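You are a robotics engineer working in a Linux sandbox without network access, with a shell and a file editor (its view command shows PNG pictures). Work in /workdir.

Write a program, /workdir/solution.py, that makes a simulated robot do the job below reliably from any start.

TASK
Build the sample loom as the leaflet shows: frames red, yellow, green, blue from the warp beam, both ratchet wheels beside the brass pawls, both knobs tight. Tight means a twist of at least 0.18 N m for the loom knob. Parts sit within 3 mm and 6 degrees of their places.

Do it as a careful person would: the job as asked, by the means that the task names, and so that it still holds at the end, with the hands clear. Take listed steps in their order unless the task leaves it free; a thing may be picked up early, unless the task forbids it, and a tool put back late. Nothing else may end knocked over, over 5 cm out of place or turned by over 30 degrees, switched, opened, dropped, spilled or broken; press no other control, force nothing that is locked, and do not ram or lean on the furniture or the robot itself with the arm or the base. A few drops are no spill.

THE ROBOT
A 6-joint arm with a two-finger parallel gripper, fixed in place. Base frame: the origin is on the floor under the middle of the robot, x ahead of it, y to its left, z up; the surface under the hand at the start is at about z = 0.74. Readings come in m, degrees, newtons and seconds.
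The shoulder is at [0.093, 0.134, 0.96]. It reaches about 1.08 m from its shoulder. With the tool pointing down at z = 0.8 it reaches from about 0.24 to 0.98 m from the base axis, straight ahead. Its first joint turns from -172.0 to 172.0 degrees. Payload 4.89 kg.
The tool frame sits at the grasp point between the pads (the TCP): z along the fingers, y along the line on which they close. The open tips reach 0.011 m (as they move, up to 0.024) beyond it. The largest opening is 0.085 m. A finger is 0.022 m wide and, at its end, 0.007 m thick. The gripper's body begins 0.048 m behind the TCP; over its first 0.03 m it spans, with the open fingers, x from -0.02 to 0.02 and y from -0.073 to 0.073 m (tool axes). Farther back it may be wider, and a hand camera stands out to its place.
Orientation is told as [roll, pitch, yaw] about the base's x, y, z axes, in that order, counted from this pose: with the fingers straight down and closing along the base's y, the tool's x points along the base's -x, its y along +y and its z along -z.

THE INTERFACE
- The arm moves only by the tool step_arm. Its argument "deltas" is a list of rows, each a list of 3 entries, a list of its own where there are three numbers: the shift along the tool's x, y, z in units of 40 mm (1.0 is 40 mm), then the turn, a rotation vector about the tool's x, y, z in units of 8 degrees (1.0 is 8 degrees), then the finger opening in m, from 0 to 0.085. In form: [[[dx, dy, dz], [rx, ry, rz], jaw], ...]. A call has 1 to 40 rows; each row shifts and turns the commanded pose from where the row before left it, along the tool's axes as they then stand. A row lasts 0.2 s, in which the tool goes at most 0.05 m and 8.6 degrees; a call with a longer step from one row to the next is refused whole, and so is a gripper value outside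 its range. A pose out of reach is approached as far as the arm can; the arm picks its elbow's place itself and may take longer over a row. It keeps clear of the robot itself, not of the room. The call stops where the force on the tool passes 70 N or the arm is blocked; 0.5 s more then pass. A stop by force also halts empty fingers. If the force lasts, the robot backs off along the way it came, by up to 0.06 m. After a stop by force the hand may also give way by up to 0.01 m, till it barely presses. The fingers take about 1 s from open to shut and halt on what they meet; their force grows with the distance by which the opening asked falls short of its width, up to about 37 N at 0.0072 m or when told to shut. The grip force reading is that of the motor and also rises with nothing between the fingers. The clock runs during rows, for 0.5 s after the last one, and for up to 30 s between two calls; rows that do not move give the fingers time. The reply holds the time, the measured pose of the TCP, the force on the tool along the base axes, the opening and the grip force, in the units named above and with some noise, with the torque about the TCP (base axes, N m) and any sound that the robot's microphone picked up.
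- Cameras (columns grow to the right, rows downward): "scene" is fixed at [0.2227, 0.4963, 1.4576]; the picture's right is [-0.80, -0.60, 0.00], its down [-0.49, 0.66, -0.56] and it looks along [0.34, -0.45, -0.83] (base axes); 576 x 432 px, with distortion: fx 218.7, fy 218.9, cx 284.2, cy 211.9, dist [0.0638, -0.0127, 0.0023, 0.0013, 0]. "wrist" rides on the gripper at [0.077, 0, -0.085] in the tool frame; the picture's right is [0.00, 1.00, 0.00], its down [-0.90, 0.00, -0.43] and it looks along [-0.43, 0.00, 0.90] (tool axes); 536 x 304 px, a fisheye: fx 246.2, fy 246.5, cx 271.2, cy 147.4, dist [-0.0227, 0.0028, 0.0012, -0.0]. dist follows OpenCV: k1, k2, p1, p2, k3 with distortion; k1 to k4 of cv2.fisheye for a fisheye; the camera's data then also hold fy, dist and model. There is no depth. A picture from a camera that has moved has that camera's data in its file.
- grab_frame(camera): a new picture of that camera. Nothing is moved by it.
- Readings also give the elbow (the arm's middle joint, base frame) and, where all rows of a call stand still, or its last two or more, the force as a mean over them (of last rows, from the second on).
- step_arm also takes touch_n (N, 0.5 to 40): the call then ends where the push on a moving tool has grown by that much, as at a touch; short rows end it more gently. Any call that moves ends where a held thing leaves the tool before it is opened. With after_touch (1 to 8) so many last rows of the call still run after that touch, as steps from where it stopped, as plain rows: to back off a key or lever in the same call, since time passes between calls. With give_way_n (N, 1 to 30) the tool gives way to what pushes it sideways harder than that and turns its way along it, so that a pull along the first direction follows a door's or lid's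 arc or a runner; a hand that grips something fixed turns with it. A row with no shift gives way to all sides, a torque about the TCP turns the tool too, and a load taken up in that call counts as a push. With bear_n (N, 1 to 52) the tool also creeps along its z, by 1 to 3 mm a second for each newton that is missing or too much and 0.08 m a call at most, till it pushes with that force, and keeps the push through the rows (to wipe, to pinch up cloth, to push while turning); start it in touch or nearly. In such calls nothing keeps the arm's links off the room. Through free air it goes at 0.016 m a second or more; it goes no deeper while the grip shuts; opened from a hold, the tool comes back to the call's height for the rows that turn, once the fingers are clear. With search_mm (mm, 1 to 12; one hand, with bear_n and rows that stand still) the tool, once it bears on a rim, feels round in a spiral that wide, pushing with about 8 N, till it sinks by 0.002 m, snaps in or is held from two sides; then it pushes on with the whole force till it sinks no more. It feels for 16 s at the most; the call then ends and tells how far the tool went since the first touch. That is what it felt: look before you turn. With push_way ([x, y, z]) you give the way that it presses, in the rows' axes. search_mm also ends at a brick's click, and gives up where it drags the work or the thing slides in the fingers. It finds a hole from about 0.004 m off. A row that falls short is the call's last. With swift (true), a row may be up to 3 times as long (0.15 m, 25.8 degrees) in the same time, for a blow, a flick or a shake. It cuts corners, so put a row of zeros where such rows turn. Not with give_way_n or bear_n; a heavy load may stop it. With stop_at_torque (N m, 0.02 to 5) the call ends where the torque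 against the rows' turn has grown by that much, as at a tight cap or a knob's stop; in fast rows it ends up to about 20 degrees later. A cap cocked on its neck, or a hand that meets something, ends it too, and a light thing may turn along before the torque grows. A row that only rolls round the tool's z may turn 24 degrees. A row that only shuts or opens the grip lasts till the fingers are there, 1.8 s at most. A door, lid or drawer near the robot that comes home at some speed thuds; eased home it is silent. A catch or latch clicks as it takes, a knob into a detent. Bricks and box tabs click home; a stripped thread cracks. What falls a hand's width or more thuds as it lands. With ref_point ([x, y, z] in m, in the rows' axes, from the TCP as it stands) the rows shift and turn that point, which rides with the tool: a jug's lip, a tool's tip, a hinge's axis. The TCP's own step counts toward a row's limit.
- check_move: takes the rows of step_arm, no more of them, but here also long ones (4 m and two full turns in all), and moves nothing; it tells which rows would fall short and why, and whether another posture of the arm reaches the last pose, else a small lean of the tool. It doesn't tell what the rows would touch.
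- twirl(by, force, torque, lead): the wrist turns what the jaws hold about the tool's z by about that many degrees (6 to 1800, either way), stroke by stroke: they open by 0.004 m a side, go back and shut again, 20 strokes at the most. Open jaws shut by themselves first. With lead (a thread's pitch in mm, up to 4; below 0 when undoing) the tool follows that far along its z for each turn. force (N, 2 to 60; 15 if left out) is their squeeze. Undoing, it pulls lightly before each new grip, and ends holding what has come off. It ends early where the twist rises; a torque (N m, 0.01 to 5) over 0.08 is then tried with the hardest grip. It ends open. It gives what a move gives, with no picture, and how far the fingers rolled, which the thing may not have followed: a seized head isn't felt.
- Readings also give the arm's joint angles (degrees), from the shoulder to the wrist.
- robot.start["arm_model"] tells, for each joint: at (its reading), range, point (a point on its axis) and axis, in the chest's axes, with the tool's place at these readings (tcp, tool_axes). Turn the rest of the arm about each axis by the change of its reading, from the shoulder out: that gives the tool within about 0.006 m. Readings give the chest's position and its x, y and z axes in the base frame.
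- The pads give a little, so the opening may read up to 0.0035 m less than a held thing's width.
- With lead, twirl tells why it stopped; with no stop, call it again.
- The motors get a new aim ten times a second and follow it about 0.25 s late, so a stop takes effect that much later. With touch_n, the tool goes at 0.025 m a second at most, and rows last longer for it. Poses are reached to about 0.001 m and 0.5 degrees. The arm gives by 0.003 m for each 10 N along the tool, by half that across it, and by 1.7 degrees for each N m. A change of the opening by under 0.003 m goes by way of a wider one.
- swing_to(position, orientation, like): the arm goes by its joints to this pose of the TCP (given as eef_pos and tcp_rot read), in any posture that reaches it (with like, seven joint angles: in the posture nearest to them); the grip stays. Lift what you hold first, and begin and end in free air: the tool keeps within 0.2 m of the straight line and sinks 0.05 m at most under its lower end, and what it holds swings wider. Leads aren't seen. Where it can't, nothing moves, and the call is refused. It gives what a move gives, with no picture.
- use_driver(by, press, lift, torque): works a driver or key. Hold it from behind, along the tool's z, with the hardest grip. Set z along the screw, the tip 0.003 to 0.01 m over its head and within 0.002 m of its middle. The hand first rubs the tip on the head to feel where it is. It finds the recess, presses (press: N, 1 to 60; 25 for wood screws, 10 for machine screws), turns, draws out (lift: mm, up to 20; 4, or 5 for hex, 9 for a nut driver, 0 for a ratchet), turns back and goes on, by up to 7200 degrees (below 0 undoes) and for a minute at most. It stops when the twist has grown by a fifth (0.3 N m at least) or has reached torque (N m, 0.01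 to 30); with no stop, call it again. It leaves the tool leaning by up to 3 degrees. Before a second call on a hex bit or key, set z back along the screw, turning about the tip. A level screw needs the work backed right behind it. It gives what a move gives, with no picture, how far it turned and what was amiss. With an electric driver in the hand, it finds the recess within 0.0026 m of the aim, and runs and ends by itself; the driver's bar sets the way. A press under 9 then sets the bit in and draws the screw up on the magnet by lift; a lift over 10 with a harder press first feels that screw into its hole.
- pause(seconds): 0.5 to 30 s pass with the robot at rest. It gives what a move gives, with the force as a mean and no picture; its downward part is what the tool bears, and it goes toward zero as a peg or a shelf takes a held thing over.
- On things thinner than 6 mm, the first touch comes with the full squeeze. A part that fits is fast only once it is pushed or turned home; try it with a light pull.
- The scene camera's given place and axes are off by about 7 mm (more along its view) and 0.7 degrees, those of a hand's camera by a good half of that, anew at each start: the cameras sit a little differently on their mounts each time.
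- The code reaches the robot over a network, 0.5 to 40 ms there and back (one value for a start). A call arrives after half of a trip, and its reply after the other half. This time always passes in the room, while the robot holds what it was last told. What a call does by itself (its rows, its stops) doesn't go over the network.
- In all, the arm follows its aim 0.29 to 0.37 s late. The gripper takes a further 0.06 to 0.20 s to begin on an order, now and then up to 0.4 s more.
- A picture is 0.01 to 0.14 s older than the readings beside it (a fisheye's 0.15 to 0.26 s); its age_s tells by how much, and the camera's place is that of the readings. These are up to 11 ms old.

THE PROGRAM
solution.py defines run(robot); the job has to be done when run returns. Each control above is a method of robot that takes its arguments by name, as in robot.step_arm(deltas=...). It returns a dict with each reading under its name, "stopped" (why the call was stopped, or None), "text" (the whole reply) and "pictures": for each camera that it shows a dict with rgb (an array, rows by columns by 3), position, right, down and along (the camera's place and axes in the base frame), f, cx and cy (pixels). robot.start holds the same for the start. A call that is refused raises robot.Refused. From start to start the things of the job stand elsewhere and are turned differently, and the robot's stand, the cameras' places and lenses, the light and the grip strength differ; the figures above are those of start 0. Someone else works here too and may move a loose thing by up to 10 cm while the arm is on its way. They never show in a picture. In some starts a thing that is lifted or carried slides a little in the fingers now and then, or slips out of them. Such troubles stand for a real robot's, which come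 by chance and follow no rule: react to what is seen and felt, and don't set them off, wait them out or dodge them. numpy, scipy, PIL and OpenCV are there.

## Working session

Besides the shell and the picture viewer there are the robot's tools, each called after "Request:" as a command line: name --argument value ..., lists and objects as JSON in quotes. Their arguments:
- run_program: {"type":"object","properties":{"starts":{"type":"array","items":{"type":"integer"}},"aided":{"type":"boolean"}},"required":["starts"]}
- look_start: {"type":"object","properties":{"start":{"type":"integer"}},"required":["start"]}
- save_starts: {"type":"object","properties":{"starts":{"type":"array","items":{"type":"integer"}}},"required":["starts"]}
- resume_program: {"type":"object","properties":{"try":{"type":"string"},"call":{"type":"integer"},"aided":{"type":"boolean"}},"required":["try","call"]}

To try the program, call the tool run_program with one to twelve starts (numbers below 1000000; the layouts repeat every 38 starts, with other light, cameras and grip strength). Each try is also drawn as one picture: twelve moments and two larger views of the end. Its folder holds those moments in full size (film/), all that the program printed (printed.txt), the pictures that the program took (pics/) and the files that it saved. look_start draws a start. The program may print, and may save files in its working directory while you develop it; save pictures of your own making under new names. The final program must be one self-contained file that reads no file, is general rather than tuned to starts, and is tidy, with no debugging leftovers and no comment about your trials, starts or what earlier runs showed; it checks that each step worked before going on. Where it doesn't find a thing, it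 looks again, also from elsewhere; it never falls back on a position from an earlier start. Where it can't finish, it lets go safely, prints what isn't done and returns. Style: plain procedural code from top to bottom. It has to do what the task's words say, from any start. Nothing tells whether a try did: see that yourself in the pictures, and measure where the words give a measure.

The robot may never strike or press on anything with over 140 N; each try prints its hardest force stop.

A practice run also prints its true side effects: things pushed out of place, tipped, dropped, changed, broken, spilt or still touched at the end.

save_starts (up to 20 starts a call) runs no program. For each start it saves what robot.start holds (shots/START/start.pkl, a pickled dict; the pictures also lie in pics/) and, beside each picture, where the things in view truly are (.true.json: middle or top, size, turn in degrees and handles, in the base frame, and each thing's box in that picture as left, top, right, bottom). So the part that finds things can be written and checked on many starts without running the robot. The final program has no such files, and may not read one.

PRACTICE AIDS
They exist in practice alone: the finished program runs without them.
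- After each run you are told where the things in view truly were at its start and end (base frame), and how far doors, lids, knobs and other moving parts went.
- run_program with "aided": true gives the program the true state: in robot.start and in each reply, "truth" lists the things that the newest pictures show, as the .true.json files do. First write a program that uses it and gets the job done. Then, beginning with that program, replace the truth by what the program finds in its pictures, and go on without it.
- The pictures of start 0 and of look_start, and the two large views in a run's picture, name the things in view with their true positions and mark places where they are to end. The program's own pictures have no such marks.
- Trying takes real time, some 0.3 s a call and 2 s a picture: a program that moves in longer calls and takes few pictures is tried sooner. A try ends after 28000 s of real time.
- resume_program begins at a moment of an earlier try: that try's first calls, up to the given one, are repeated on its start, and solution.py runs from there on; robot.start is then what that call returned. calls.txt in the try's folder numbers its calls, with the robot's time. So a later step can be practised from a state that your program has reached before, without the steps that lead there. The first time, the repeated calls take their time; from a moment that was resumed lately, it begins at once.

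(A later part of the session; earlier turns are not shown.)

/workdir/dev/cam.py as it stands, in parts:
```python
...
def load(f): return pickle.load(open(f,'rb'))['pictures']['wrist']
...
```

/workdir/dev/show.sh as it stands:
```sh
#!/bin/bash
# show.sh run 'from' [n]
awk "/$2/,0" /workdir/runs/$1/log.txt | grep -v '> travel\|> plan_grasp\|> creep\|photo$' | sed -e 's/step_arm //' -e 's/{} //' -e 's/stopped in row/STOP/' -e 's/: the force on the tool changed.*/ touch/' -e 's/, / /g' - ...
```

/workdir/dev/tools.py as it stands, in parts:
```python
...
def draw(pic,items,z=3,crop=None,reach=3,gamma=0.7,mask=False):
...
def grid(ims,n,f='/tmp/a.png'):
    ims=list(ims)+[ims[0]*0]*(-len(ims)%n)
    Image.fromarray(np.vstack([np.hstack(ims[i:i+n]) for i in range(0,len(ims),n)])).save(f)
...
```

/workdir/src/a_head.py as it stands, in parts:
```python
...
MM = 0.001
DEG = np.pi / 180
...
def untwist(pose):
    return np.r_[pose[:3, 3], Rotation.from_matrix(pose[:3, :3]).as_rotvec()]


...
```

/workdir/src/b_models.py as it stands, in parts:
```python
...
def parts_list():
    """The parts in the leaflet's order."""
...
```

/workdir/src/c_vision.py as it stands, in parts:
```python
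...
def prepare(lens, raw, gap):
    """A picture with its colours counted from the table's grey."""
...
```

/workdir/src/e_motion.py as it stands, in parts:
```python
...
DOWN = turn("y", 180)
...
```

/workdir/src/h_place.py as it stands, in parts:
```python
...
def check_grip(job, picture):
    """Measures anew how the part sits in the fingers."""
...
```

```bash
cd /workdir; W=150 dev/show.sh 010_start1 'pick_up back cross' 24; echo; W=150 dev/show.sh 010_start3 'pick_up reed rail' 32; echo;  W=150 dev/show.sh 010_start8 'pick_up front cross' 22; echo; W=150 dev/show.sh 010_start8 'put_in castle' 50; tail -qn1 runs/010*/log.txt
```

```text
> pick_up back cross beam
 > locate back cross beam
 #192 rows 1 t 401.8 p [ 649.2 -440.1 938. ] r [0.2 -1.4 -121.5] F [-0.3 -0.2 0.0] T [-0.01 0.0 0.03] gap 85.2 0.0 
 grasp [ 8. 0. 17.77 0. -0. 180. ] open 42
 #193 rows 9 t 404.4 p [ 793.1 -226.5 910. ] r [4.9 -0.5 -134.8] F [0.2 0.3 0.8] T [-0.03 -0.02 0.01] gap 85.2 0.1 
 #195 rows 5 t 406.1 p [ 760.9 -168.4 845.8] r [4.9 -0.5 -134.7] F [0.1 0.3 0.3] T [-0.03 0.0 0.02] gap 85.2 0.1 
 judge 2 q 0.87 [ 758.76 -177.97 758.45] yaw 45.22 tilt 1.3 truth d [-0.24 0.03 0.45] dyaw 0.2 tilt 0
 judge 1 q 0.97 [ 758.7 -178.04 758.01] yaw 45.20 tilt 1.6 truth d [-0.3 -0.04 0.01] dyaw 0.2 tilt 0
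 grasp [ 8. 0. 17.77 0. -0. 180. ] open 42
 #197 rows 6 t 408.5 p [ 765.2 -172.9 808.1] r [-1.0 0.2 -134.8] F [0.6 -0.6 0.8] T [-0.02 -0.02 0.03] gap 42.5 0.1 
 settled [ 0.35 -0.01 0.15 -0.28 -0.09 0.02]
 #198 rows 12 {'touch_n': 3.5} t 410.9 p [ 764.6 -173.3 789.6] r [-1.3 0.0 -134.8] F [-0.3 0.0 0.6] T [-0.04 -0.01 -0.01] gap 42.5 0.1 STOP 9 touch
 #199 rows 6 {'touch_n': 3.5} t 412.0 p [ 764.8 -173.2 789.6] r [-1.2 0.0 -134.8] F [0.0 1.0 0.4] T [-0.02 -0.01 -0.05] gap 42.5 0.1 STOP 3 touch
 #200 rows 4 t 413.5 p [ 763.7 -172.8 839.8] r [-1.3 0.5 -134.8] F [-0.8 -0.5 -0.3] T [0.0 0.0 0.01] gap 42.5 0.0 
 !! Setback pick_up a finger met something
> pick_up back cross beam
 > locate back cross beam
 #201 rows 1 t 414.9 p [ 763.7 -172.8 839.8] r [-1.3 0.5 -134.8] F [-0.7 -0.2 1.1] T [-0.03 -0.03 0.02] gap 84.9 0.0 
 grasp [-20. 0. 17.77 0. -0. 0. ] open 42
 #202 rows 25 t 421.0 p [ 710.8 -132.1 908.5] r [1.4 -0.8 45.4] F [0.2 0.2 -0.2] T [-0.01 -0.02 0.01] gap 84.9 0.1 
 #204 rows 5 t 422.8 p [ 745.2 -193.6 846.3] r [1.4 -0.8 45.3] F [-0.3 0.1 0.1] T [0.0 0.01 -0.04] gap 84.9 0.0 
 judge 2 q 0.02 [ 761.2 -180.82 758.06] yaw 45.91 tilt 5.2 truth d [-1.8 28.18 0.06] dyaw -0.1 tilt 0
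 judge 1 q 0.03 [ 761.2 -180.79 758.08] yaw 45.89 tilt 4.9 truth d [-1.8 28.21 0.08] dyaw -0.1 tilt 0
 !! Setback plan_grasp there is no room to take it

> pick_up reed rail
 > locate reed rail
 #172 rows 1 t 353.0 p [ 603.4 -340.8 907.8] r [0.1 0.9 55.8] F [0.5 0.4 -1.1] T [0.03 0.0 -0.02] gap 85.0 0.1 
 grasp [ 8. 0. 18.87 0. -0. 180. ] open 40
 #173 rows 20 t 357.7 p [ 416.2 -520.9 904.2] r [-1.0 -1.0 -47.6] F [0.2 -1.4 -0.5] T [0.0 0.0 -0.01] gap 85.0 0.0 
 #175 rows 5 t 359.4 p [ 349.6 -555.1 841.1] r [-0.8 -0.9 -47.6] F [-1.3 0.4 0.2] T [-0.02 -0.04 0.0] gap 85.0 0.0 
 judge 2 q 0.82 [ 355.2 -562.34 756.56] yaw 131.89 tilt 4.2 truth d [ 0.2 -0.34 -0.44] dyaw 179.9 tilt 0
 judge 1 q 0.85 [ 355.5 -562.79 754.58] yaw 132.00 tilt 4.6 truth d [ 0.5 -0.79 -2.42] dyaw 180.0 tilt 0
 grasp [ 8. 0. 18.87 0. 0. 180. ] open 40
 #177 rows 6 t 361.6 p [ 352.9 -553.7 806.3] r [-4.2 -0.1 -48.0] F [0.1 0.2 0.6] T [-0.02 0.0 0.01] gap 39.5 0.2 
 settled [-0.06 0.41 0.98 0.01 -0.13 -0.1 ]
 #178 rows 12 {'touch_n': 3.5} t 364.6 p [ 350.8 -556.8 777.1] r [-4.2 -0.1 -48.0] F [-0.4 -0.6 0.6] T [0.0 -0.01 -0.02] gap 39.5 0.2 
 #179 rows 1 t 366.0 p [ 350.9 -556.8 777.3] r [-4.1 -0.1 -48.0] F [0.4 0.6 0.3] T [0.07 0.0 0.0] gap 19.9 36.1 
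 #180 rows 7 t 368.0 p [ 350.7 -555.8 805.4] r [-4.2 -0.1 -48.0] F [0.3 0.3 -0.4] T [-0.01 0.01 0.01] gap 19.9 36.0 
> put_in reed rail
 #181 rows 23 t 370.3 p [ 383.3 -528.7 921.6] r [-3.7 0.5 -34.5] F [-0.1 0.1 0.4] T [0.0 0.02 -0.02] gap 0.1 29.0 STOP 9: the held thing left the tool
 !! Setback travel it slipped out of the fingers
 !! Setback put_in it slipped out of the fingers
> pick_up reed rail
 > locate reed rail
 #182 rows 1 t 372.3 p [ 382.4 -529.6 921.1] r [-3.7 0.6 -34.6] F [-0.9 -0.2 0.0] T [0.01 -0.01 -0.01] gap 85.2 0.0 
 grasp [ 8. 0. 18.87 0. -0. 180. ] open 40
 #183 rows 5 t 374.0 p [ 413.7 -523.3 903.5] r [-0.8 -0.7 -47.7] F [0.0 0.5 -0.1] T [-0.01 0.03 -0.01] gap 85.2 0.0 
 #185 rows 5 t 375.6 p [ 351.8 -553.3 844.2] r [-0.8 -0.7 -47.7] F [0.9 -0.3 -0.2] T [0.01 0.0 0.02] gap 85.2 0.0 
 judge 2 q 0.83 [ 352.46 -567.56 756.73] yaw 131.73 tilt 5.1 truth d [ 0.46 -0.56 -0.27] dyaw 179.7 tilt 0
 judge 1 q 0.89 [ 352.96 -567.54 755.03] yaw 131.86 tilt 1.8 truth d [ 0.96 -0.54 -1.97] dyaw 179.9 tilt 0
 grasp [ 8. -0. 18.87 0. -0. 180. ] open 40
 #187 rows 6 t 377.8 p [ 350. -559. 806.2] r [-5.2 0.1 -48.5] F [0.3 0.7 0.6] T [-0.03 0.0 0.02] gap 40.1 0.1 
 settled [ 0.1 -0.59 1.27 0.1 0.06 0.23]
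 #188 rows 12 {'touch_n': 3.5} t 380.8 p [ 347. -560.8 775.6] r [-5.1 0.1 -48.5] F [0.0 0.2 -0.8] T [-0.01 -0.02 -0.01] gap 40.1 0.0 
 #189 rows 1 t 382.0 p [ 347. -560.8 775.8] r [-5.1 0.1 -48.5] F [0.8 -1.1 -0.1] T [-0.03 -0.02 0.02] gap 20.0 36.4 
 #190 rows 7 t 384.0 p [ 347.1 -560.9 804.6] r [-5.1 0.1 -48.5] F [-0.2 -0.1 -0.9] T [0.04 0.0 0.05] gap 20.0 35.6 

> pick_up front cross beam
 > locate front cross beam
 #212 rows 1 t 418.6 p [ 642. -330.6 910.1] r [-0.2 -0.8 -33.2] F [-0.1 -0.1 0.7] T [-0.02 -0.01 0.03] gap 85.4 0.0 
 grasp [-8. 0. 17.77 0. -0. -0. ] open 42
 #213 rows 12 t 421.7 p [686.7 -35.3 902.2] r [-2.6 -0.1 43.1] F [0.6 0.4 -0.2] T [-0.01 0.03 -0.04] gap 85.4 0.2 
 #215 rows 5 t 423.4 p [ 723.4 -102.9 845.5] r [-2.6 -0.2 43.0] F [0.2 -0.6 -0.3] T [0.03 -0.02 -0.03] gap 85.4 0.1 
 judge 2 q 0.65 [ 733.13 -100.25 756.13] yaw 42.92 tilt 3.5 truth d [ 0.13 -2.25 -1.87] dyaw -0.1 tilt 0
 judge 1 q 0.75 [732.91 -99.95 755.84] yaw 42.95 tilt 1.4 truth d [-0.09 -1.95 -2.16] dyaw -0.0 tilt 0
 grasp [-8. -0. 17.77 -0. -0. -0. ] open 42
 #217 rows 7 t 425.8 p [ 724.3 -103.1 807.7] r [-3.3 -0.5 43.1] F [0.9 -0.3 -0.8] T [0.03 0.02 0.02] gap 42.4 0.1 
 settled [-0.19 0.89 -2.05 -0.1 0.25 -0.19]
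 #218 rows 12 {'touch_n': 3.5} t 428.8 p [ 726.4 -105. 775. ] r [-3.5 -1.0 43.0] F [-0.4 0.4 0.2] T [-0.02 0.03 -0.02] gap 42.4 0.1 
 #219 rows 1 t 430.2 p [ 726.4 -104.8 774.8] r [-3.4 -1.0 43.0] F [-0.1 -0.1 1.1] T [0.01 -0.02 0.01] gap 0.0 33.4 
 #220 rows 1 t 431.8 p [ 726.4 -104.9 774.8] r [-3.4 -1.0 43.0] F [-0.6 0.6 -0.1] T [0.03 0.01 0.01] gap 42.7 0.0 
 #221 rows 4 t 433.2 p [ 724.2 -103.3 825.8] r [-3.4 -0.9 43.0] F [-0.6 -0.3 0.0] T [0.01 0.03 -0.02] gap 42.7 0.0 
 !! Setback pick_up the fingers did not shut on it
> pick_up front cross beam
 > locate front cross beam
 #222 rows 1 t 434.6 p [ 724.2 -103.3 825.8] r [-3.4 -0.9 43.0] F [-0.2 0.1 0.7] T [0.01 -0.01 -0.01] gap 84.6 0.1 
 grasp [-8. -0. 17.77 -0. -0. -0. ] open 42
 #223 rows 5 t 436.3 p [687.9 -35.5 898.4] r [-3.4 -0.9 43.1] F [0.5 -0.7 0.3] T [-0.02 0.0 -0.01] gap 84.6 0.1 
 #225 rows 5 t 438.0 p [ 721.3 -103. 843.3] r [-3.4 -0.9 43.0] F [-0.4 0.0 -0.5] T [0.01 0.02 -0.02] gap 84.6 0.0 

> put_in castle board
 #256 rows 29 t 497.1 p [ 572.6 -435.4 929.6] r [0.0 -0.2 -33.5] F [-0.5 0.5 -1.4] T [-0.01 0.04 0.01] gap 50.0 40.0 
 #257 rows 3 t 498.2 p [ 571.7 -435.4 908.9] r [0.0 -0.2 -33.5] F [-0.3 -0.4 -1.0] T [0.02 -0.01 -0.01] gap 50.0 39.5 
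 grip q 0.48 [-10.58 -0.06 15.6 2.96 -0. 179.6 ] truth d [-2.99 0.96 3.97] dyaw 0.9 tilt 4
 loom q 0.78 [ 571.76 -453.25 740.28] yaw -123.26 tilt 0.1 truth d [-1.3 -1.22 0.28] dyaw -0.3 tilt 0
 #259 rows 3 t 499.8 p [ 571.9 -435.2 901.8] r [0.1 -2.6 -33.1] F [2.8 2.5 3.4] T [-0.12 -0.35 0.35] gap 50.0 39.6 
 #260 rows 2 t 500.8 p [ 570.4 -433.7 901.2] r [0.1 -2.5 -33.0] F [3.3 3.4 2.5] T [-0.02 -0.26 0.35] gap 50.0 39.3 
 #261 rows 2 t 501.9 p [ 570.6 -433.8 901.4] r [0.1 -2.4 -33.0] F [0.3 3.2 3.1] T [-0.09 -0.29 0.32] gap 50.0 39.7 
 #262 rows 2 t 502.9 p [ 570.8 -434.6 901.5] r [0.2 -2.4 -32.8] F [1.2 4.8 2.2] T [-0.03 -0.31 0.45] gap 50.0 39.4 
 settled [-0.41 0.19 -1.06 -0.22 -0.45 -0.83]
 #263 rows 9 {'touch_n': 3.5} t 504.3 p [ 570.7 -434.5 899.3] r [0.3 -2.2 -33.4] F [0.6 3.7 0.0] T [0.1 -0.02 -0.03] gap 50.0 39.2 STOP 5 touch
 #264 rows 7 {'touch_n': 3.5} t 505.5 p [ 570.9 -435. 899.9] r [0.1 -2.0 -33.4] F [0.8 3.3 1.1] T [-0.02 -0.16 0.27] gap 50.0 39.7 STOP 3 touch
 #265 rows 2 t 506.5 p [ 570.5 -435.5 909. ] r [-0.1 -1.2 -34.3] F [0.0 -0.1 0.1] T [0.04 -0.02 0.02] gap 50.0 39.6 
 grip q 0.63 [-10.48 -0.08 15.05 2.5 -0.01 179.88] truth d [-3.27 1.38 3.93] dyaw -0.2 tilt 1
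 loom q 0.75 [ 571.84 -452.93 740.18] yaw -123.26 tilt 0.1 truth d [-1.23 -0.9 0.18] dyaw -0.3 tilt 0
 #267 rows 3 t 508.0 p [ 569.8 -434.6 901.3] r [-0.1 -1.6 -33.9] F [-0.3 -0.5 0.8] T [-0.13 -0.11 -0.07] gap 50.0 39.4 
 #268 rows 2 t 509.1 p [ 571.6 -433.7 900.2] r [0.0 -1.3 -33.6] F [0.1 1.5 -0.2] T [-0.03 -0.03 0.08] gap 50.0 39.9 
 #269 rows 2 t 510.1 p [ 570.6 -434.3 900.7] r [0.1 -1.4 -33.4] F [1.0 3.1 0.2] T [0.02 -0.1 0.25] gap 50.0 39.9 
 settled [ 0.29 -0.15 -0.73 -0.08 0.25 0.03]
 #270 rows 9 {'touch_n': 3.5} t 511.5 p [ 570.3 -435.2 900.1] r [0.3 -2.0 -33.4] F [0.7 1.9 0.3] T [0.05 -0.09 0.15] gap 50.0 39.3 STOP 5 touch
 #271 rows 8 {'touch_n': 3.5} t 512.8 p [ 571.2 -435. 900.1] r [-0.3 -1.9 -33.5] F [0.6 0.1 1.2] T [-0.06 -0.14 0.09] gap 50.0 39.1 STOP 4 touch
 #272 rows 2 t 513.8 p [ 569.5 -433.2 908.8] r [0.1 -0.9 -33.5] F [0.0 0.9 -0.7] T [0.01 -0.04 0.0] gap 50.0 39.3 
 grip q 0.5 [ -10.47 0.09 14.47 -3.81 0. -179.76] truth d [-2.64 1.43 4.23] dyaw -0.7 tilt 1
 loom q 0.74 [ 572.19 -452.95 740.12] yaw -123.27 tilt 0.1 truth d [-0.88 -0.92 0.12] dyaw -0.3 tilt 0
 #274 rows 3 t 515.3 p [ 571.4 -434.4 899.2] r [-0.1 -1.9 -33.1] F [0.5 1.3 2.5] T [0.16 0.14 -0.06] gap 50.0 39.7 
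 #275 rows 2 t 516.3 p [ 571.4 -434.5 899.1] r [-0.1 -1.8 -33.2] F [1.6 1.7 1.5] T [0.18 0.09 -0.1] gap 50.0 39.4 
 #276 rows 2 t 517.3 p [ 571.7 -434.8 899.2] r [0.0 -1.8 -33.2] F [0.7 2.8 1.9] T [0.13 0.08 -0.1] gap 50.0 39.0 
 settled [0.19 0.04 0.05 0.02 0.69 0.13]
 #277 rows 8 {'touch_n': 3.5} t 518.4 p [ 571.6 -434.8 899.2] r [0.1 -1.8 -33.2] F [0.0 0.8 -0.2] T [-0.05 -0.05 0.0] gap 50.0 39.8 STOP 3 touch
 #278 rows 8 {'touch_n': 3.5} t 519.4 p [ 572.2 -435.2 899.5] r [0.2 -2.2 -33.3] F [0.9 1.1 0.4] T [0.1 0.06 -0.09] gap 50.0 39.9 STOP 3 touch
 #279 rows 2 t 520.4 p [ 569.6 -435.3 908.4] r [-0.2 -2.8 -32.8] F [0.4 -0.7 -1.5] T [0.03 0.0 0.0] gap 50.0 39.8 
 grip q 0.64 [ -8.66 0.01 14.61 -7.08 0.12 -179.06] truth d [-3.93 2.74 4.03] dyaw -0.6 tilt 1
 loom q 0.73 [ 572.23 -453.45 740. ] yaw -123.27 tilt 0.1 truth d [-0.85 -1.42 -0. ] dyaw -0.3 tilt 0
 #281 rows 3 t 522.0 p [ 570.8 -433.8 901.7] r [0.3 -4.3 -32.5] F [1.2 2.6 3.1] T [0.19 0.16 -0.14] gap 50.0 39.3 
 #282 rows 2 t 523.0 p [ 571.7 -434.7 901. ] r [0.5 -4.2 -32.8] F [0.9 5.3 1.9] T [0.3 0.2 -0.25] gap 50.0 38.8 
 #283 rows 2 t 524.0 p [ 571.7 -434.7 901.1] r [0.5 -4.2 -32.8] F [1.2 5.3 2.7] T [0.25 0.15 -0.24] gap 50.0 39.5 
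 #284 rows 2 t 525.0 p [ 571.7 -435. 900.9] r [0.5 -4.0 -32.9] F [-0.2 5.2 3.2] T [0.27 0.23 -0.25] gap 50.0 39.8 
 settled [-0.13 0.42 -1.92 -0.41 0.59 0.42]
 #285 rows 9 {'touch_n': 3.5} t 526.5 p [ 571.7 -435.5 899.5] r [0.2 -4.2 -32.7] F [1.0 2.6 0.8] T [0.13 0.08 -0.19] gap 50.0 39.2 STOP 5 touch
 #286 rows 9 {'touch_n': 3.5} t 527.5 p [ 571.5 -435.9 900.3] r [0.0 -4.7 -32.7] F [1.1 1.2 0.5] T [0.1 0.03 -0.14] gap 50.0 39.8 STOP 3 touch
 #287 rows 2 t 528.5 p [ 570.9 -437. 907.2] r [-0.1 -4.6 -32.0] F [-0.6 0.4 -0.6] T [-0.01 -0.04 0.01] gap 50.0 39.8 
 grip q 0.63 [ -8.54 -0.26 15.67 -10.23 0.12 -178.63] truth d [-4.35 2.54 2.93] dyaw -1.1 tilt 0
 loom q 0.71 [ 572.18 -453.35 739.88] yaw -123.30 tilt 0.1 truth d [-0.9 -1.33 -0.12] dyaw -0.3 tilt 0
 #289 rows 3 t 530.1 p [ 570.6 -437.1 901.9] r [-0.1 -6.4 -32.1] F [0.4 0.7 5.5] T [0.21 0.26 -0.05] gap 50.0 39.5 
 #290 rows 2 t 531.1 p [ 570.7 -436.8 901.9] r [-0.2 -6.5 -31.9] F [-0.9 -1.0 3.6] T [0.17 0.3 0.08] gap 50.0 39.6 
 #291 rows 2 t 532.1 p [ 570.8 -436.6 901.9] r [-0.2 -6.5 -31.9] F [-0.7 -2.5 3.9] T [0.12 0.27 0.11] gap 50.0 39.3 
 #292 rows 2 t 533.1 p [ 571.4 -435.5 901.8] r [-0.2 -6.5 -31.9] F [-1.1 -1.4 4.3] T [0.14 0.27 0.11] gap 50.0 39.2 
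 settled [-0.21 0.24 -2.3 0.2 0.12 -0.32]
 #293 rows 9 {'touch_n': 3.5} t 534.4 p [ 571.7 -433.2 898.6] r [-0.1 -6.7 -32.0] F [-0.6 0.8 0.5] T [0.07 0.1 0.0] gap 50.0 39.6 STOP 4 touch
 #294 rows 8 {'touch_n': 3.5} t 535.6 p [ 571.7 -433.2 898.7] r [-0.1 -6.7 -32.0] F [0.9 1.2 0.7] T [0.04 0.09 0.0] gap 50.0 39.5 STOP 3 touch
real 628s cpu 99s calls 205 pics 40
real 728s cpu 84s calls 267 pics 48
real 686s cpu 82s calls 243 pics 45
real 837s cpu 90s calls 318 pics 56
```

View /workdir/runs/010_start3/film.png

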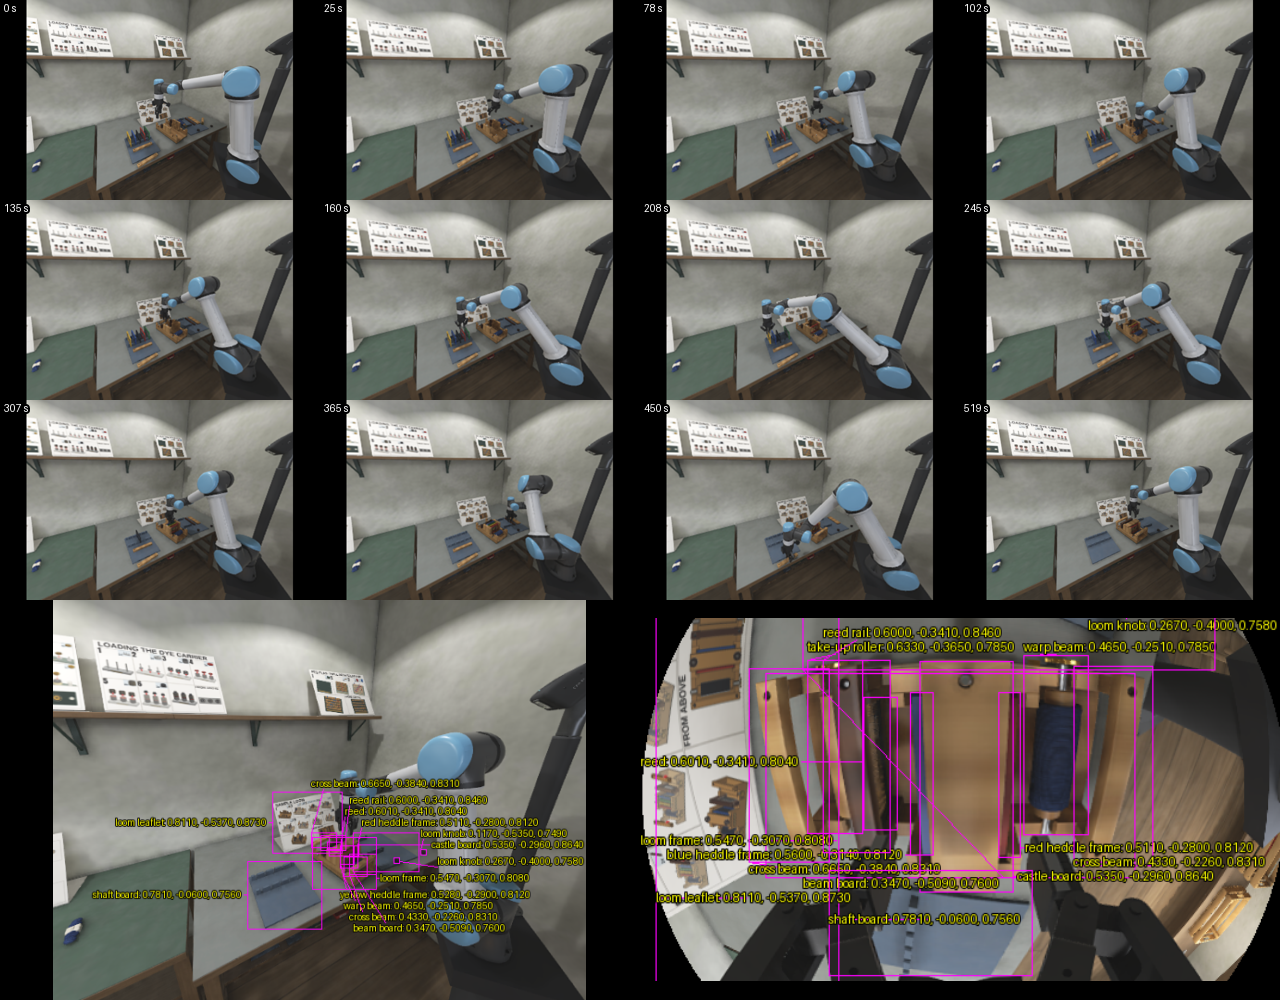

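```bash
cd /workdir; cat >> dev/tools.py <<'E'
six=lambda T: untwist(T)/np.array([MM]*3+[DEG]*3)
def st(run,n):
    """picture and job state saved by the debug wrapper"""
    d=pickle.load(open(f'/workdir/runs/{run}/p{n:04d}.pkl','rb'))
    job=SimpleNamespace(**{k:d[k] for k in 'loom bench leaflet lens grip tool gap jaw shoulder'.split()},parts=parts_list(),bumps=[],held=None); job.aim=job.tool
    for p in job.parts:
        p.pose,p.done=d['parts'][p.name]
        if p.name==d['held']: job.held=p
    pic=prepare(job.lens,d['raw'],d['gap']); pic.truth=d['truth']; job.by={p.name:p for p in job.parts}
    return pic,job
def photos(run): return sorted(int(f[-8:-4]) for f in glob.glob(f'/workdir/runs/{run}/p0*.pkl'))
E
W=150 dev/show.sh 010_start8 'pick_up castle' 16; cat > /tmp/v.py <<'E'
exec(open('/workdir/dev/tools.py').read())
ims=[]
for n in (248,250):
    pic,job=st('010_start8',n); it=job.by['castle board']
    ims.append(draw(pic,[(it.shape,st('010_start8',258)[1].by['castle board'].pose)],z=2,crop=(700,560)))
pic,job=st('010_start8',258); it=job.held
ims.append(draw(pic,[(it.shape,pic.tool@job.grip)],z=2,crop=(700,560))); print(six(job.grip@DOWN))
check_grip(job,pic)
ims.append(draw(pic,[(it.shape,pic.tool@job.grip)],z=2,crop=(700,560)))
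grid(ims,2)
E
ls runs/010_start8 | tr '\n' ' ' | tail -c 300; python3 /tmp/v.py
```

```text
> pick_up castle board
 > locate castle board
 #247 rows 1 t 475.5 p [ 490.1 -565. 914.7] r [-0.1 1.0 -33.3] F [0.4 -0.6 0.8] T [0.05 0.0 -0.01] gap 85.1 0.0 
 grasp [ 8. 0. 17.45 0. 0. 180. ] open 70
 #248 rows 16 t 479.5 p [ 233.1 -825.3 895.5] r [0.6 4.6 -133.4] F [-0.7 -0.3 -0.7] T [0.04 0.01 -0.01] gap 85.1 0.0 
 #250 rows 5 t 481.1 p [ 198.7 -758.3 839.7] r [0.6 4.5 -133.4] F [0.5 -1.1 0.4] T [0.01 0.02 -0.02] gap 85.1 0.1 
 judge 2 q 0.87 [ 198.21 -761.56 751.5 ] yaw 46.14 tilt 4.2 truth d [ 0.21 4.44 -1.5 ] dyaw 0.1 tilt 4
 judge 1 q 0.99 [ 198.32 -761.62 750.94] yaw 46.11 tilt 3.7 truth d [ 0.32 4.38 -2.06] dyaw 0.1 tilt 4
 grasp [ 8. 0. 17.45 0. 0. 180. ] open 70
 #252 rows 6 t 483.4 p [ 201.4 -757.9 800.4] r [-0.7 4.2 -133.9] F [0.0 0.0 0.1] T [0.0 0.0 0.03] gap 70.1 0.1 
 settled [ 0.39 -0.86 1.03 -0.08 0.04 0.04]
 #253 rows 12 {'touch_n': 3.5} t 486.4 p [ 204.3 -755.7 767.7] r [-0.7 4.2 -133.9] F [0.3 0.0 0.4] T [-0.02 0.01 0.01] gap 70.1 0.1 
 #254 rows 1 t 488.4 p [ 204.6 -756. 768.2] r [-0.9 4.1 -133.9] F [-0.5 -0.2 0.7] T [-0.01 0.0 0.02] gap 50.0 39.6 
 #255 rows 7 t 490.4 p [ 203.4 -756.5 799. ] r [-0.9 4.1 -133.9] F [0.1 0.1 -0.9] T [0.02 0.02 0.02] gap 50.0 39.6 
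> put_in castle board
 #256 rows 29 t 497.1 p [ 572.6 -435.4 929.6] r [0.0 -0.2 -33.5] F [-0.5 0.5 -1.4] T [-0.01 0.04 0.01] gap 50.0 40.0 
 p0139.pkl p0149.pkl p0151.pkl p0158.pkl p0170.pkl p0172.pkl p0181.pkl p0193.pkl p0195.pkl p0202.pkl p0214.pkl p0216.pkl p0224.pkl p0226.pkl p0228.pkl p0230.pkl p0239.pkl p0249.pkl p0251.pkl p0258.pkl p0266.pkl p0273.pkl p0280.pkl p0288.pkl p0296.pkl p0304.pkl p0313.pkl pics printed.txt solution.py Traceback (most recent call last):
  File "/tmp/v.py", line 4, in <module>
    pic,job=st('010_start8',n); it=job.by['castle board']
            ~~^^^^^^^^^^^^^^^^
  File "<string>", line 35, in st
FileNotFoundError: [Errno 2] No such file or directory: '/workdir/runs/010_start8/p0248.pkl'
```

View /tmp/a.png

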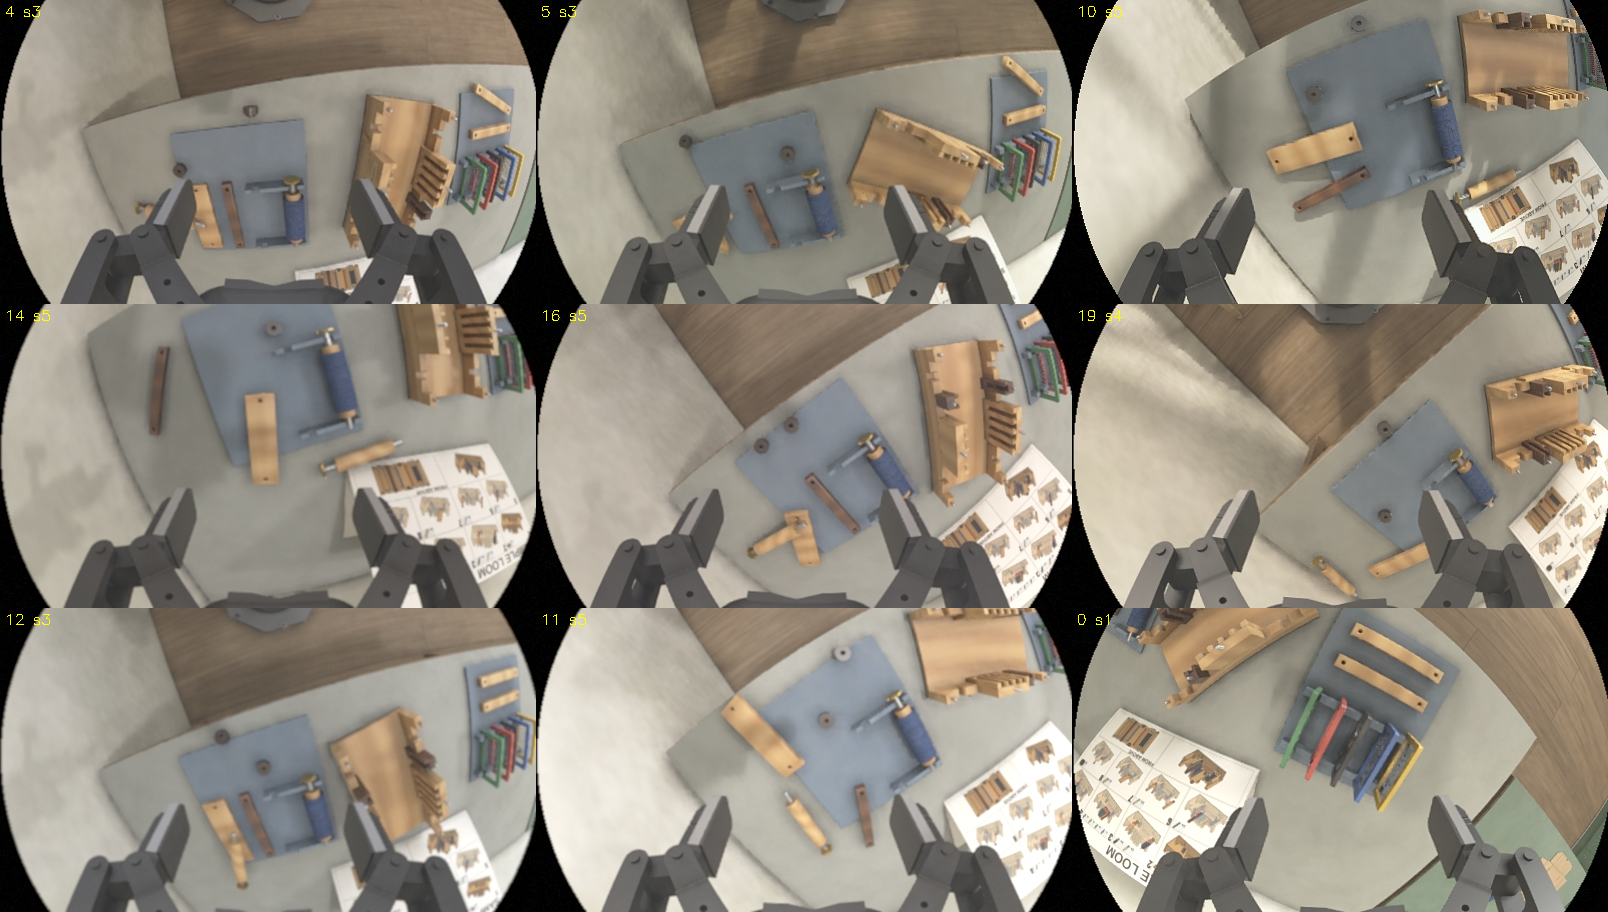

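```bash
cd /workdir; sed -i 's/(248,250)/(249,251)/' /tmp/v.py; python3 /tmp/v.py
```

```text
[ -9.6    0.    16.07   0.09   0.   180.  ]
```

View /tmp/a.png

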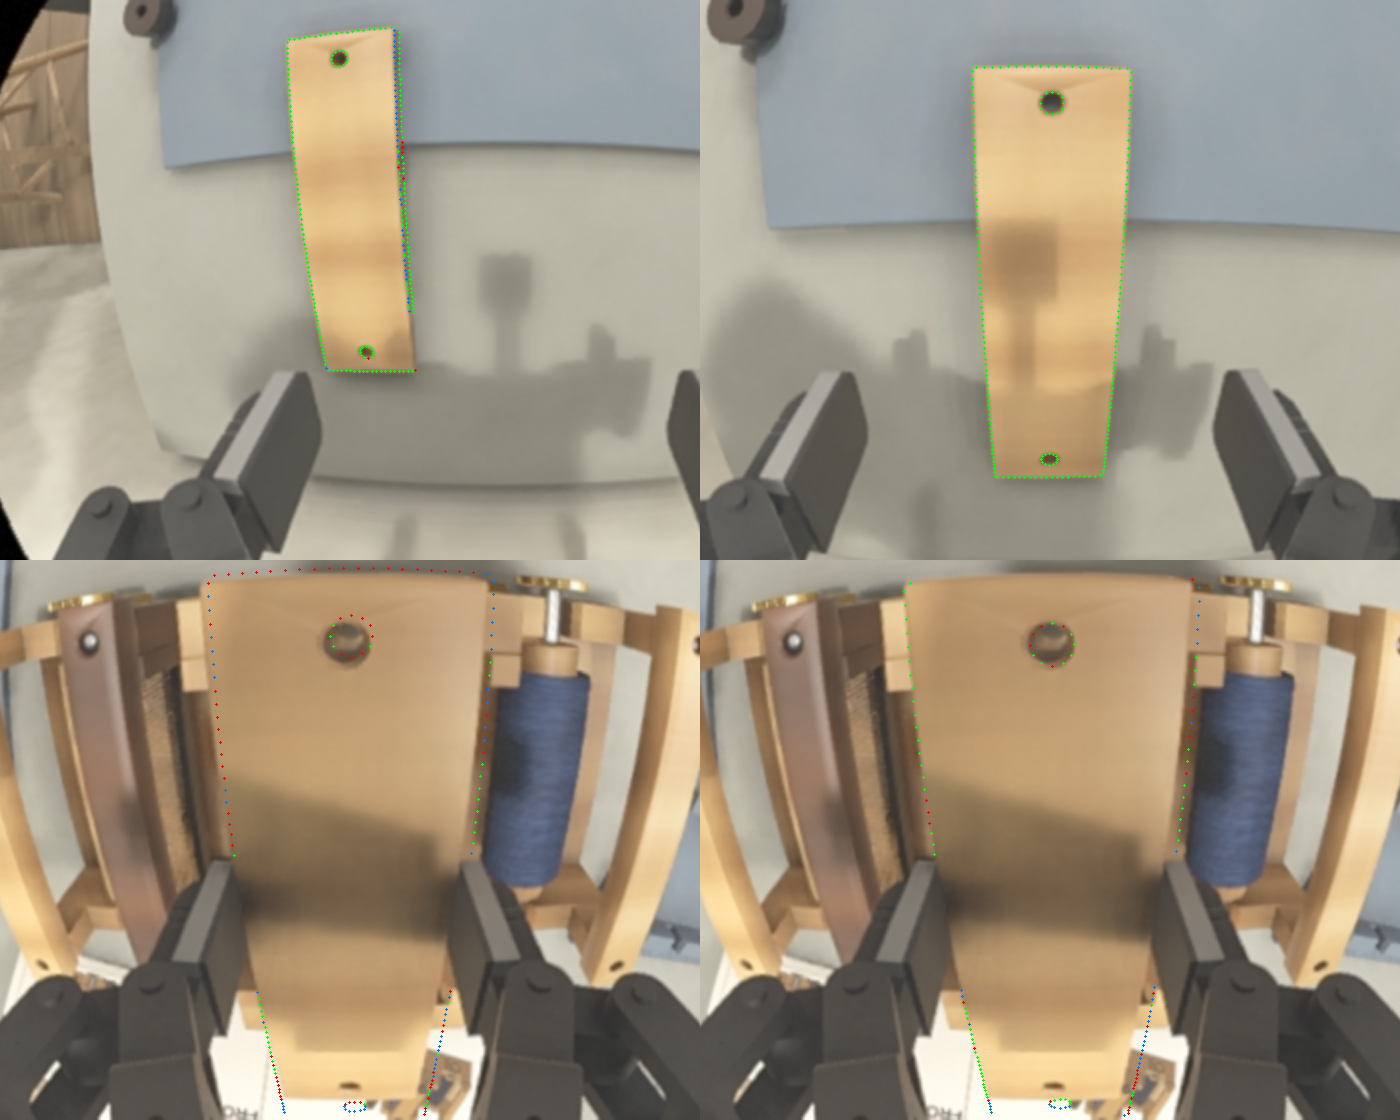

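```bash
cd /workdir; for s in 1 3 7 8; do echo == $s; grep -h 'calib' runs/010_start$s/log.txt | grep -v '>' ; awk '/> pick_up/{n=$3" "$4} /judge 2/{if($0!~/dyaw -?1(79|80)/ || n!~/warp|take/) print n, $0} /grip q/{print "      ",$0}' runs/010_start$s/log.txt | sed -e 's/  */ /g' -e 's/judge 2//' | cut -c1-130 | awk '!/grip/{print; g=0; next} g==0{print "      " $0; g=1}'; done
```

```text
== 1
 calib [ 5.6  -1.95  4.19  0.25  0.03  0.56] [ 592.08 -414.53  741.39] yaw -31.63 tilt 0.0 truth d [1.08 1.51 1.39] dyaw 0.4 tilt 0
warp beam  q 0.71 [ 430.38 -616.08 773.88] yaw -45.08 tilt 1.2 truth d [ 1.38 -1.08 0.88] dyaw -0.1 tilt 0
       grip q 0.51 [-9.95 0.31 12.94 0. -0.08 0.24] truth d [1.75 2.24 1.08] dyaw -0.0 tilt 1
take-up roller  q 0.62 [ 380.64 -666.38 770.91] yaw -45.00 tilt 0.6 truth d [ 1.64 -1.38 -2.09] dyaw 0.0 tilt 0
       grip q 0.51 [-8.19 0.1 12.56 -0. 1.32 -0.1 ] truth d [ 1.7 1.64 -1.88] dyaw 0.6 tilt 1
red heddle  q 0.73 [ 813.36 -294.05 793.21] yaw 135.34 tilt 0.1 truth d [ 0.36 -0.05 0.21] dyaw -179.7 tilt 0
       grip q 0.77 [-1.31 0.4 48.84 -0.06 -0.43 -0. ] truth d [ 0.36 0.34 -0.87] dyaw -179.6 tilt 0
yellow heddle  q 0.64 [ 907.35 -199.17 794.63] yaw 135.22 tilt 2.5 truth d [1.35 0.83 1.63] dyaw -179.8 tilt 0
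       grip q 0.59 [ 0.15 0.4 47.42 0.04 -0.64 0.14] truth d [ 0.56 -0.33 0.28] dyaw -179.9 tilt 0
green heddle  q 0.77 [ 782.3 -325.32 793.45] yaw 134.87 tilt 0.7 truth d [ 0.3 -0.32 0.45] dyaw 179.9 tilt 0
       grip q 0.7 [ -0.37 0.23 47.39 1.51 -0.18 -179.9 ] truth d [0.81 0.03 0.63] dyaw 179.5 tilt 1
blue heddle  q 0.81 [ 875.76 -231.61 792.74] yaw 135.26 tilt 0.4 truth d [ 0.76 -0.61 -0.26] dyaw -179.7 tilt 0
       grip q 0.82 [ 0.07 -0.09 49.19 0.77 0.18 -179.65] truth d [-0.11 0.54 -0.13] dyaw 179.2 tilt 0
reed  q 0.70 [ 844.5 -262.84 786.08] yaw 135.22 tilt 0.5 truth d [0.5 0.16 1.08] dyaw -179.8 tilt 0
       grip q 0.72 [ -0.71 0.36 40.12 -3.33 0.07 -179.7 ] truth d [ 0.19 -1.15 0.89] dyaw 179.3 tilt 0
reed rail  q 0.73 [ 285.74 -463.31 748.05] yaw 39.35 tilt 1.9 truth d [ 0.74 -0.31 0.05] dyaw -179.7 tilt 0
       grip q 0.74 [ -7.98 0.56 27.08 1.81 -0.03 179.88] truth d [ 0.46 -0.43 -0.11] dyaw -179.4 tilt 2
back cross  q 0.87 [ 758.76 -177.97 758.45] yaw 45.22 tilt 1.3 truth d [-0.24 0.03 0.45] dyaw 0.2 tilt 0
back cross  q 0.02 [ 761.2 -180.82 758.06] yaw 45.91 tilt 5.2 truth d [-1.8 28.18 0.06] dyaw -0.1 tilt 0
== 3
 calib [ 0.88 -0.74 -2.5  -0.04  0.27 -0.47] [ 549.28 -306.03  740.19] yaw -33.83 tilt 0.0 truth d [1.3  1.96 0.19] dyaw 0.2 tilt 0
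warp beam  q 0.63 [ 450.74 -476.02 773.18] yaw -47.99 tilt 1.5 truth d [ 1.74 -1.02 0.18] dyaw 0.0 tilt 0
       grip q 0.44 [-11.09 0.19 12.97 -0. -0.94 0.14] truth d [ 1.26 2.14 -0.28] dyaw -0.1 tilt 2
take-up roller  q 0.57 [ 202.04 -622.09 754.67] yaw -97.81 tilt 2.7 truth d [ 0.04 -2.09 -3.33] dyaw 0.2 tilt 4
       grip q 0.47 [-8.97 0.12 13.59 0. 2.34 -0.22] truth d [ 1.26 1.54 -1.63] dyaw 0.1 tilt 3
red heddle  q 0.62 [ 799.84 -141.27 793.59] yaw 135.06 tilt 0.2 truth d [-0.16 -0.27 0.59] dyaw -179.9 tilt 0
       grip q 0.8 [-0.39 0.17 49.97 0.04 -0.11 0.13] truth d [-0.46 -0.51 -1.43] dyaw 179.7 tilt 0
yellow heddle  q 0.57 [894.22 -45.84 791.18] yaw 135.02 tilt 2.6 truth d [ 1.22 1.16 -1.82] dyaw -180.0 tilt 0
       grip q 0.92 [ 0.17 0.21 46.56 0.05 -0.48 0.07] truth d [-0.03 0.31 -1.22] dyaw 180.0 tilt 1
green heddle  q 0.66 [ 768.99 -172.62 793.29] yaw 135.01 tilt 0.9 truth d [-0.01 -0.62 0.29] dyaw -180.0 tilt 0
       grip q 0.87 [-1.79 0.32 48.94 0.08 -1.13 -0. ] truth d [ 0.03 0.45 -1.34] dyaw -179.8 tilt 1
blue heddle  q 0.77 [862.28 -78.67 791.42] yaw 134.99 tilt 0.3 truth d [ 0.28 -0.67 -1.58] dyaw 180.0 tilt 0
       grip q 0.83 [-0.82 0.29 47.98 0.07 -0.36 0.11] truth d [0.43 0.03 0.27] dyaw 179.8 tilt 0
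reed  q 0.72 [ 830.62 -110.02 785.96] yaw 134.90 tilt 0.7 truth d [-0.38 -0.02 0.96] dyaw 179.9 tilt 0
       grip q 0.94 [ 0.31 0.29 40.12 0.06 -1.14 0.05] truth d [-0.5 -0.45 -0.49] dyaw 179.9 tilt 1
reed rail  q 0.82 [ 355.2 -562.34 756.56] yaw 131.89 tilt 4.2 truth d [ 0.2 -0.34 -0.44] dyaw 179.9 tilt 0
reed rail  q 0.83 [ 352.46 -567.56 756.73] yaw 131.73 tilt 5.1 truth d [ 0.46 -0.56 -0.27] dyaw 179.7 tilt 0
       grip q 0.6 [ -8.61 0.46 18.13 -0.47 -0.03 179.99] truth d [ 0.33 0.88 -0.26] dyaw -179.9 tilt 1
back cross  q 0.87 [746.56 -24.47 757.78] yaw 44.97 tilt 4.2 truth d [ 0.56 0.53 -0.22] dyaw -0.0 tilt 0
       grip q 0.75 [-8.24 0.3 16.35 0.02 -0.42 -0.05] truth d [ 0.42 -0.03 -0.33] dyaw 0.1 tilt 0
front cross  q 0.85 [661.18 72.35 748.46] yaw 51.13 tilt 3.5 truth d [ 1.18 0.35 -0.54] dyaw 0.1 tilt 0
       grip q 0.79 [-5.67 0.47 24.59 0.03 0.24 -0.12] truth d [-0.21 0.3 -0.37] dyaw -0.1 tilt 0
castle board  q 0.79 [ 305.68 -606.94 754.74] yaw 132.03 tilt 1.2 truth d [ 0.68 0.06 -0.26] dyaw -180.0 tilt 0
       grip q 0.79 [ -6.49 0.45 24.07 2.99 -0.01 179.93] truth d [0.31 0.32 0.18] dyaw 179.9 tilt 2
== 7
 calib [-1.32  2.18  0.55 -0.49 -0.2  -0.2 ] [ 569.9  -453.8   738.56] yaw -19.44 tilt 0.0 truth d [-0.1   2.21 -1.44] dyaw -0.4 tilt 0
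warp beam  q 0.65 [ 423.83 -647.5 771.56] yaw -43.96 tilt 2.1 truth d [ 0.83 -1.5 -1.44] dyaw 0.0 tilt 0
       grip q 0.5 [-10.41 0.36 13.16 0. -0.12 0.02] truth d [ 0.49 2.94 -1.64] dyaw -0.1 tilt 2
take-up roller  q 0.60 [ 186.53 -762.33 756.5 ] yaw 77.41 tilt 4.0 truth d [-1.47 3.67 -4.5 ] dyaw 0.4 tilt 4
       grip q 0.45 [-10.12 0.02 12.48 0. 0.37 -0. ] truth d [ 0.53 2.3 -4. ] dyaw -0.4 tilt 13
red heddle  q 0.86 [ 764.17 -317.4 790.68] yaw 134.96 tilt 0.4 truth d [ 0.17 -0.4 -2.32] dyaw 180.0 tilt 0
       grip q 0.93 [ -0.91 0.14 49.55 1.77 0.06 -179.96] truth d [-0.57 -0.21 -4.27] dyaw 180.0 tilt 1
yellow heddle  q 0.62 [ 857.44 -224.05 791.47] yaw 135.06 tilt 0.0 truth d [-0.56 -0.05 -1.53] dyaw -179.9 tilt 0
       grip q 0.97 [ 0.32 0.1 49.01 -0.09 0.04 -179.85] truth d [-0.4 -0.46 -3.07] dyaw 179.7 tilt 0
green heddle  q 0.77 [ 733.03 -348.38 792.22] yaw 134.79 tilt 0.1 truth d [ 0.03 0.62 -0.78] dyaw 179.8 tilt 0
       grip q 0.92 [ -0.67 0.2 47.03 0.44 0.08 -179.97] truth d [-0.69 -0.26 -1.26] dyaw 179.8 tilt 1
blue heddle  q 0.77 [ 826.44 -255.31 791.21] yaw 134.93 tilt 0.4 truth d [-0.56 -0.31 -1.79] dyaw 179.9 tilt 0
       grip q 0.94 [ -0.66 0.22 49.91 0.54 0.09 -179.96] truth d [-0.05 0.44 -3.73] dyaw 179.7 tilt 0
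reed  q 0.62 [ 794.1 -285.56 782.7 ] yaw 135.12 tilt 0.7 truth d [-0.9 0.44 -2.3 ] dyaw -179.9 tilt 0
       grip q 0.92 [ -1.78 0.28 40.21 0.16 0.09 -179.99] truth d [-0.79 0.21 -2.92] dyaw 179.9 tilt 0
reed rail  q 0.71 [ 273.91 -654.84 754.47] yaw 145.98 tilt 0.2 truth d [-0.09 0.16 -2.53] dyaw -0.0 tilt 0
       grip q 0.76 [-6.67 0.3 18.53 0.01 0.07 0.14] truth d [-1.08 0.09 -1.83] dyaw -0.3 tilt 0
back cross  q 0.73 [ 710.41 -201.64 755.53] yaw 44.97 tilt 1.8 truth d [-0.59 0.36 -2.47] dyaw -0.0 tilt 0
       grip q 0.73 [ -7.15 0.36 17.79 0.56 0.03 -179.89] truth d [-0.59 -0.16 -2.13] dyaw -0.3 tilt 0
front cross  q 0.67 [ 667.81 -159.2 755.73] yaw 44.99 tilt 1.0 truth d [-0.19 -0.2 -2.27] dyaw -0.0 tilt 0
       grip q 0.73 [ -7.77 0.31 18.82 1.06 0.03 -179.96] truth d [-0.01 0.13 -2.82] dyaw -0.1 tilt 1
castle board  q 0.75 [ 288.83 -788.07 752.7 ] yaw 136.25 tilt 0.4 truth d [-0.17 0.93 -2.3 ] dyaw -179.7 tilt 0
       grip q 0.78 [-7.05 0.25 18.49 0.01 -0.5 0.16] truth d [-0.63 0.02 -2.35] dyaw 179.6 tilt 0
== 8
 calib [-1.18  0.92  5.68 -0.26  0.18  0.49] [ 571.17 -453.61  742.34] yaw -123.35 tilt 0.0 truth d [-1.81 -1.62  2.34] dyaw -0.4 tilt 0
warp beam  q 0.63 [ 434.7 -629.33 772.45] yaw -43.72 tilt 1.3 truth d [-2.3 -0.33 -0.55] dyaw -0.7 tilt 0
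       grip q 0.45 [-10.35 -0.78 14.04 -0. -1.31 -0.13] truth d [-1.38 0.08 -2.56] dyaw -0.1 tilt 3
take-up roller  q 0.54 [ 385.38 -682.24 769.05] yaw -43.47 tilt 1.5 truth d [-2.62 -1.24 -3.95] dyaw 0.5 tilt 0
       grip q 0.38 [-12.13 -0.4 14.36 -0. 2.4 -0.14] truth d [-2.07 0.92 -3.61] dyaw 0.8 tilt 1
red heddle  q 0.73 [ 789.66 -278.1 792.36] yaw 128.64 tilt 0.0 truth d [-3.34 0.9 -0.64] dyaw 179.6 tilt 0
       grip q 0.64 [ -1.08 -0.72 48.66 -0.64 0.28 179.55] truth d [-3.47 1.07 -2.03] dyaw -179.8 tilt 1
yellow heddle  q 0.59 [ 894.66 -194.38 791.1 ] yaw 128.72 tilt 2.9 truth d [-0.34 1.62 -1.9 ] dyaw 179.7 tilt 0
       grip q 0.91 [ 0.12 -0.76 47.65 -1.84 0.3 179.66] truth d [-2.34 0.64 -2.29] dyaw -179.7 tilt 1
green heddle  q 0.85 [ 755.52 -305.93 792.02] yaw 128.44 tilt 0.3 truth d [-3.48 1.07 -0.98] dyaw 179.4 tilt 0
       grip q 0.7 [ 0.64 -0.83 49.35 -0.41 0.32 179.72] truth d [-2.78 0.9 -2.14] dyaw 180.0 tilt 0
blue heddle  q 0.66 [ 859.71 -222.29 791.32] yaw 128.77 tilt 2.1 truth d [-1.29 1.71 -1.68] dyaw 179.8 tilt 0
       grip q 0.81 [ 0.72 -0.95 46.82 0.89 0.37 179.76] truth d [-2.83 0.77 -1.74] dyaw 179.8 tilt 0
reed  q 0.66 [ 823.35 -249.8 785.07] yaw 128.49 tilt 0.8 truth d [-3.65 2.2 0.07] dyaw 179.5 tilt 0
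       grip q 0.84 [ -0.85 -0.95 42.91 -2.23 0.3 179.56] truth d [-3.28 0.17 -3.05] dyaw -179.4 tilt 1
reed rail  q 0.82 [ 396.69 -786.2 755.64] yaw 127.84 tilt 4.0 truth d [-3.31 0.8 -1.36] dyaw 179.8 tilt 0
       grip q 0.84 [ -8.3 -1.63 21.83 -1.82 -0.12 -179.9 ] truth d [-3.61 -0.1 -1.79] dyaw 179.9 tilt 2
back cross  q 0.74 [ 751.18 -161.46 756.1 ] yaw 38.47 tilt 2.8 truth d [ 0.18 -2.46 -1.9 ] dyaw -0.5 tilt 0
       grip q 0.86 [-7.59 -1.68 18.55 -0.08 0.22 0.1 ] truth d [-3.38 0.25 -1.79] dyaw -0.5 tilt 1
front cross  q 0.65 [ 733.13 -100.25 756.13] yaw 42.92 tilt 3.5 truth d [ 0.13 -2.25 -1.87] dyaw -0.1 tilt 0
front cross  q 0.00 [ 731.44 -101.44 756.2 ] yaw 41.43 tilt 3.4 truth d [-22.56 92.56 -1.8 ] dyaw -2.6 tilt 0
front cross  q 0.50 [ 753.45 -196.67 760.66] yaw 43.05 tilt 8.3 truth d [-0.55 -2.67 2.66] dyaw -0.9 tilt 0
       grip q 0.69 [-8.29 -1.4 21.45 -0.06 -0.91 0. ] truth d [-3.37 0.2 -1.26] dyaw -0.4 tilt 0
castle board  q 0.87 [ 198.21 -761.56 751.5 ] yaw 46.14 tilt 4.2 truth d [ 0.21 4.44 -1.5 ] dyaw 0.1 tilt 4
       grip q 0.48 [-10.58 -0.06 15.6 2.96 -0. 179.6 ] truth d [-2.99 0.96 3.97] dyaw 0.9 tilt 4
```

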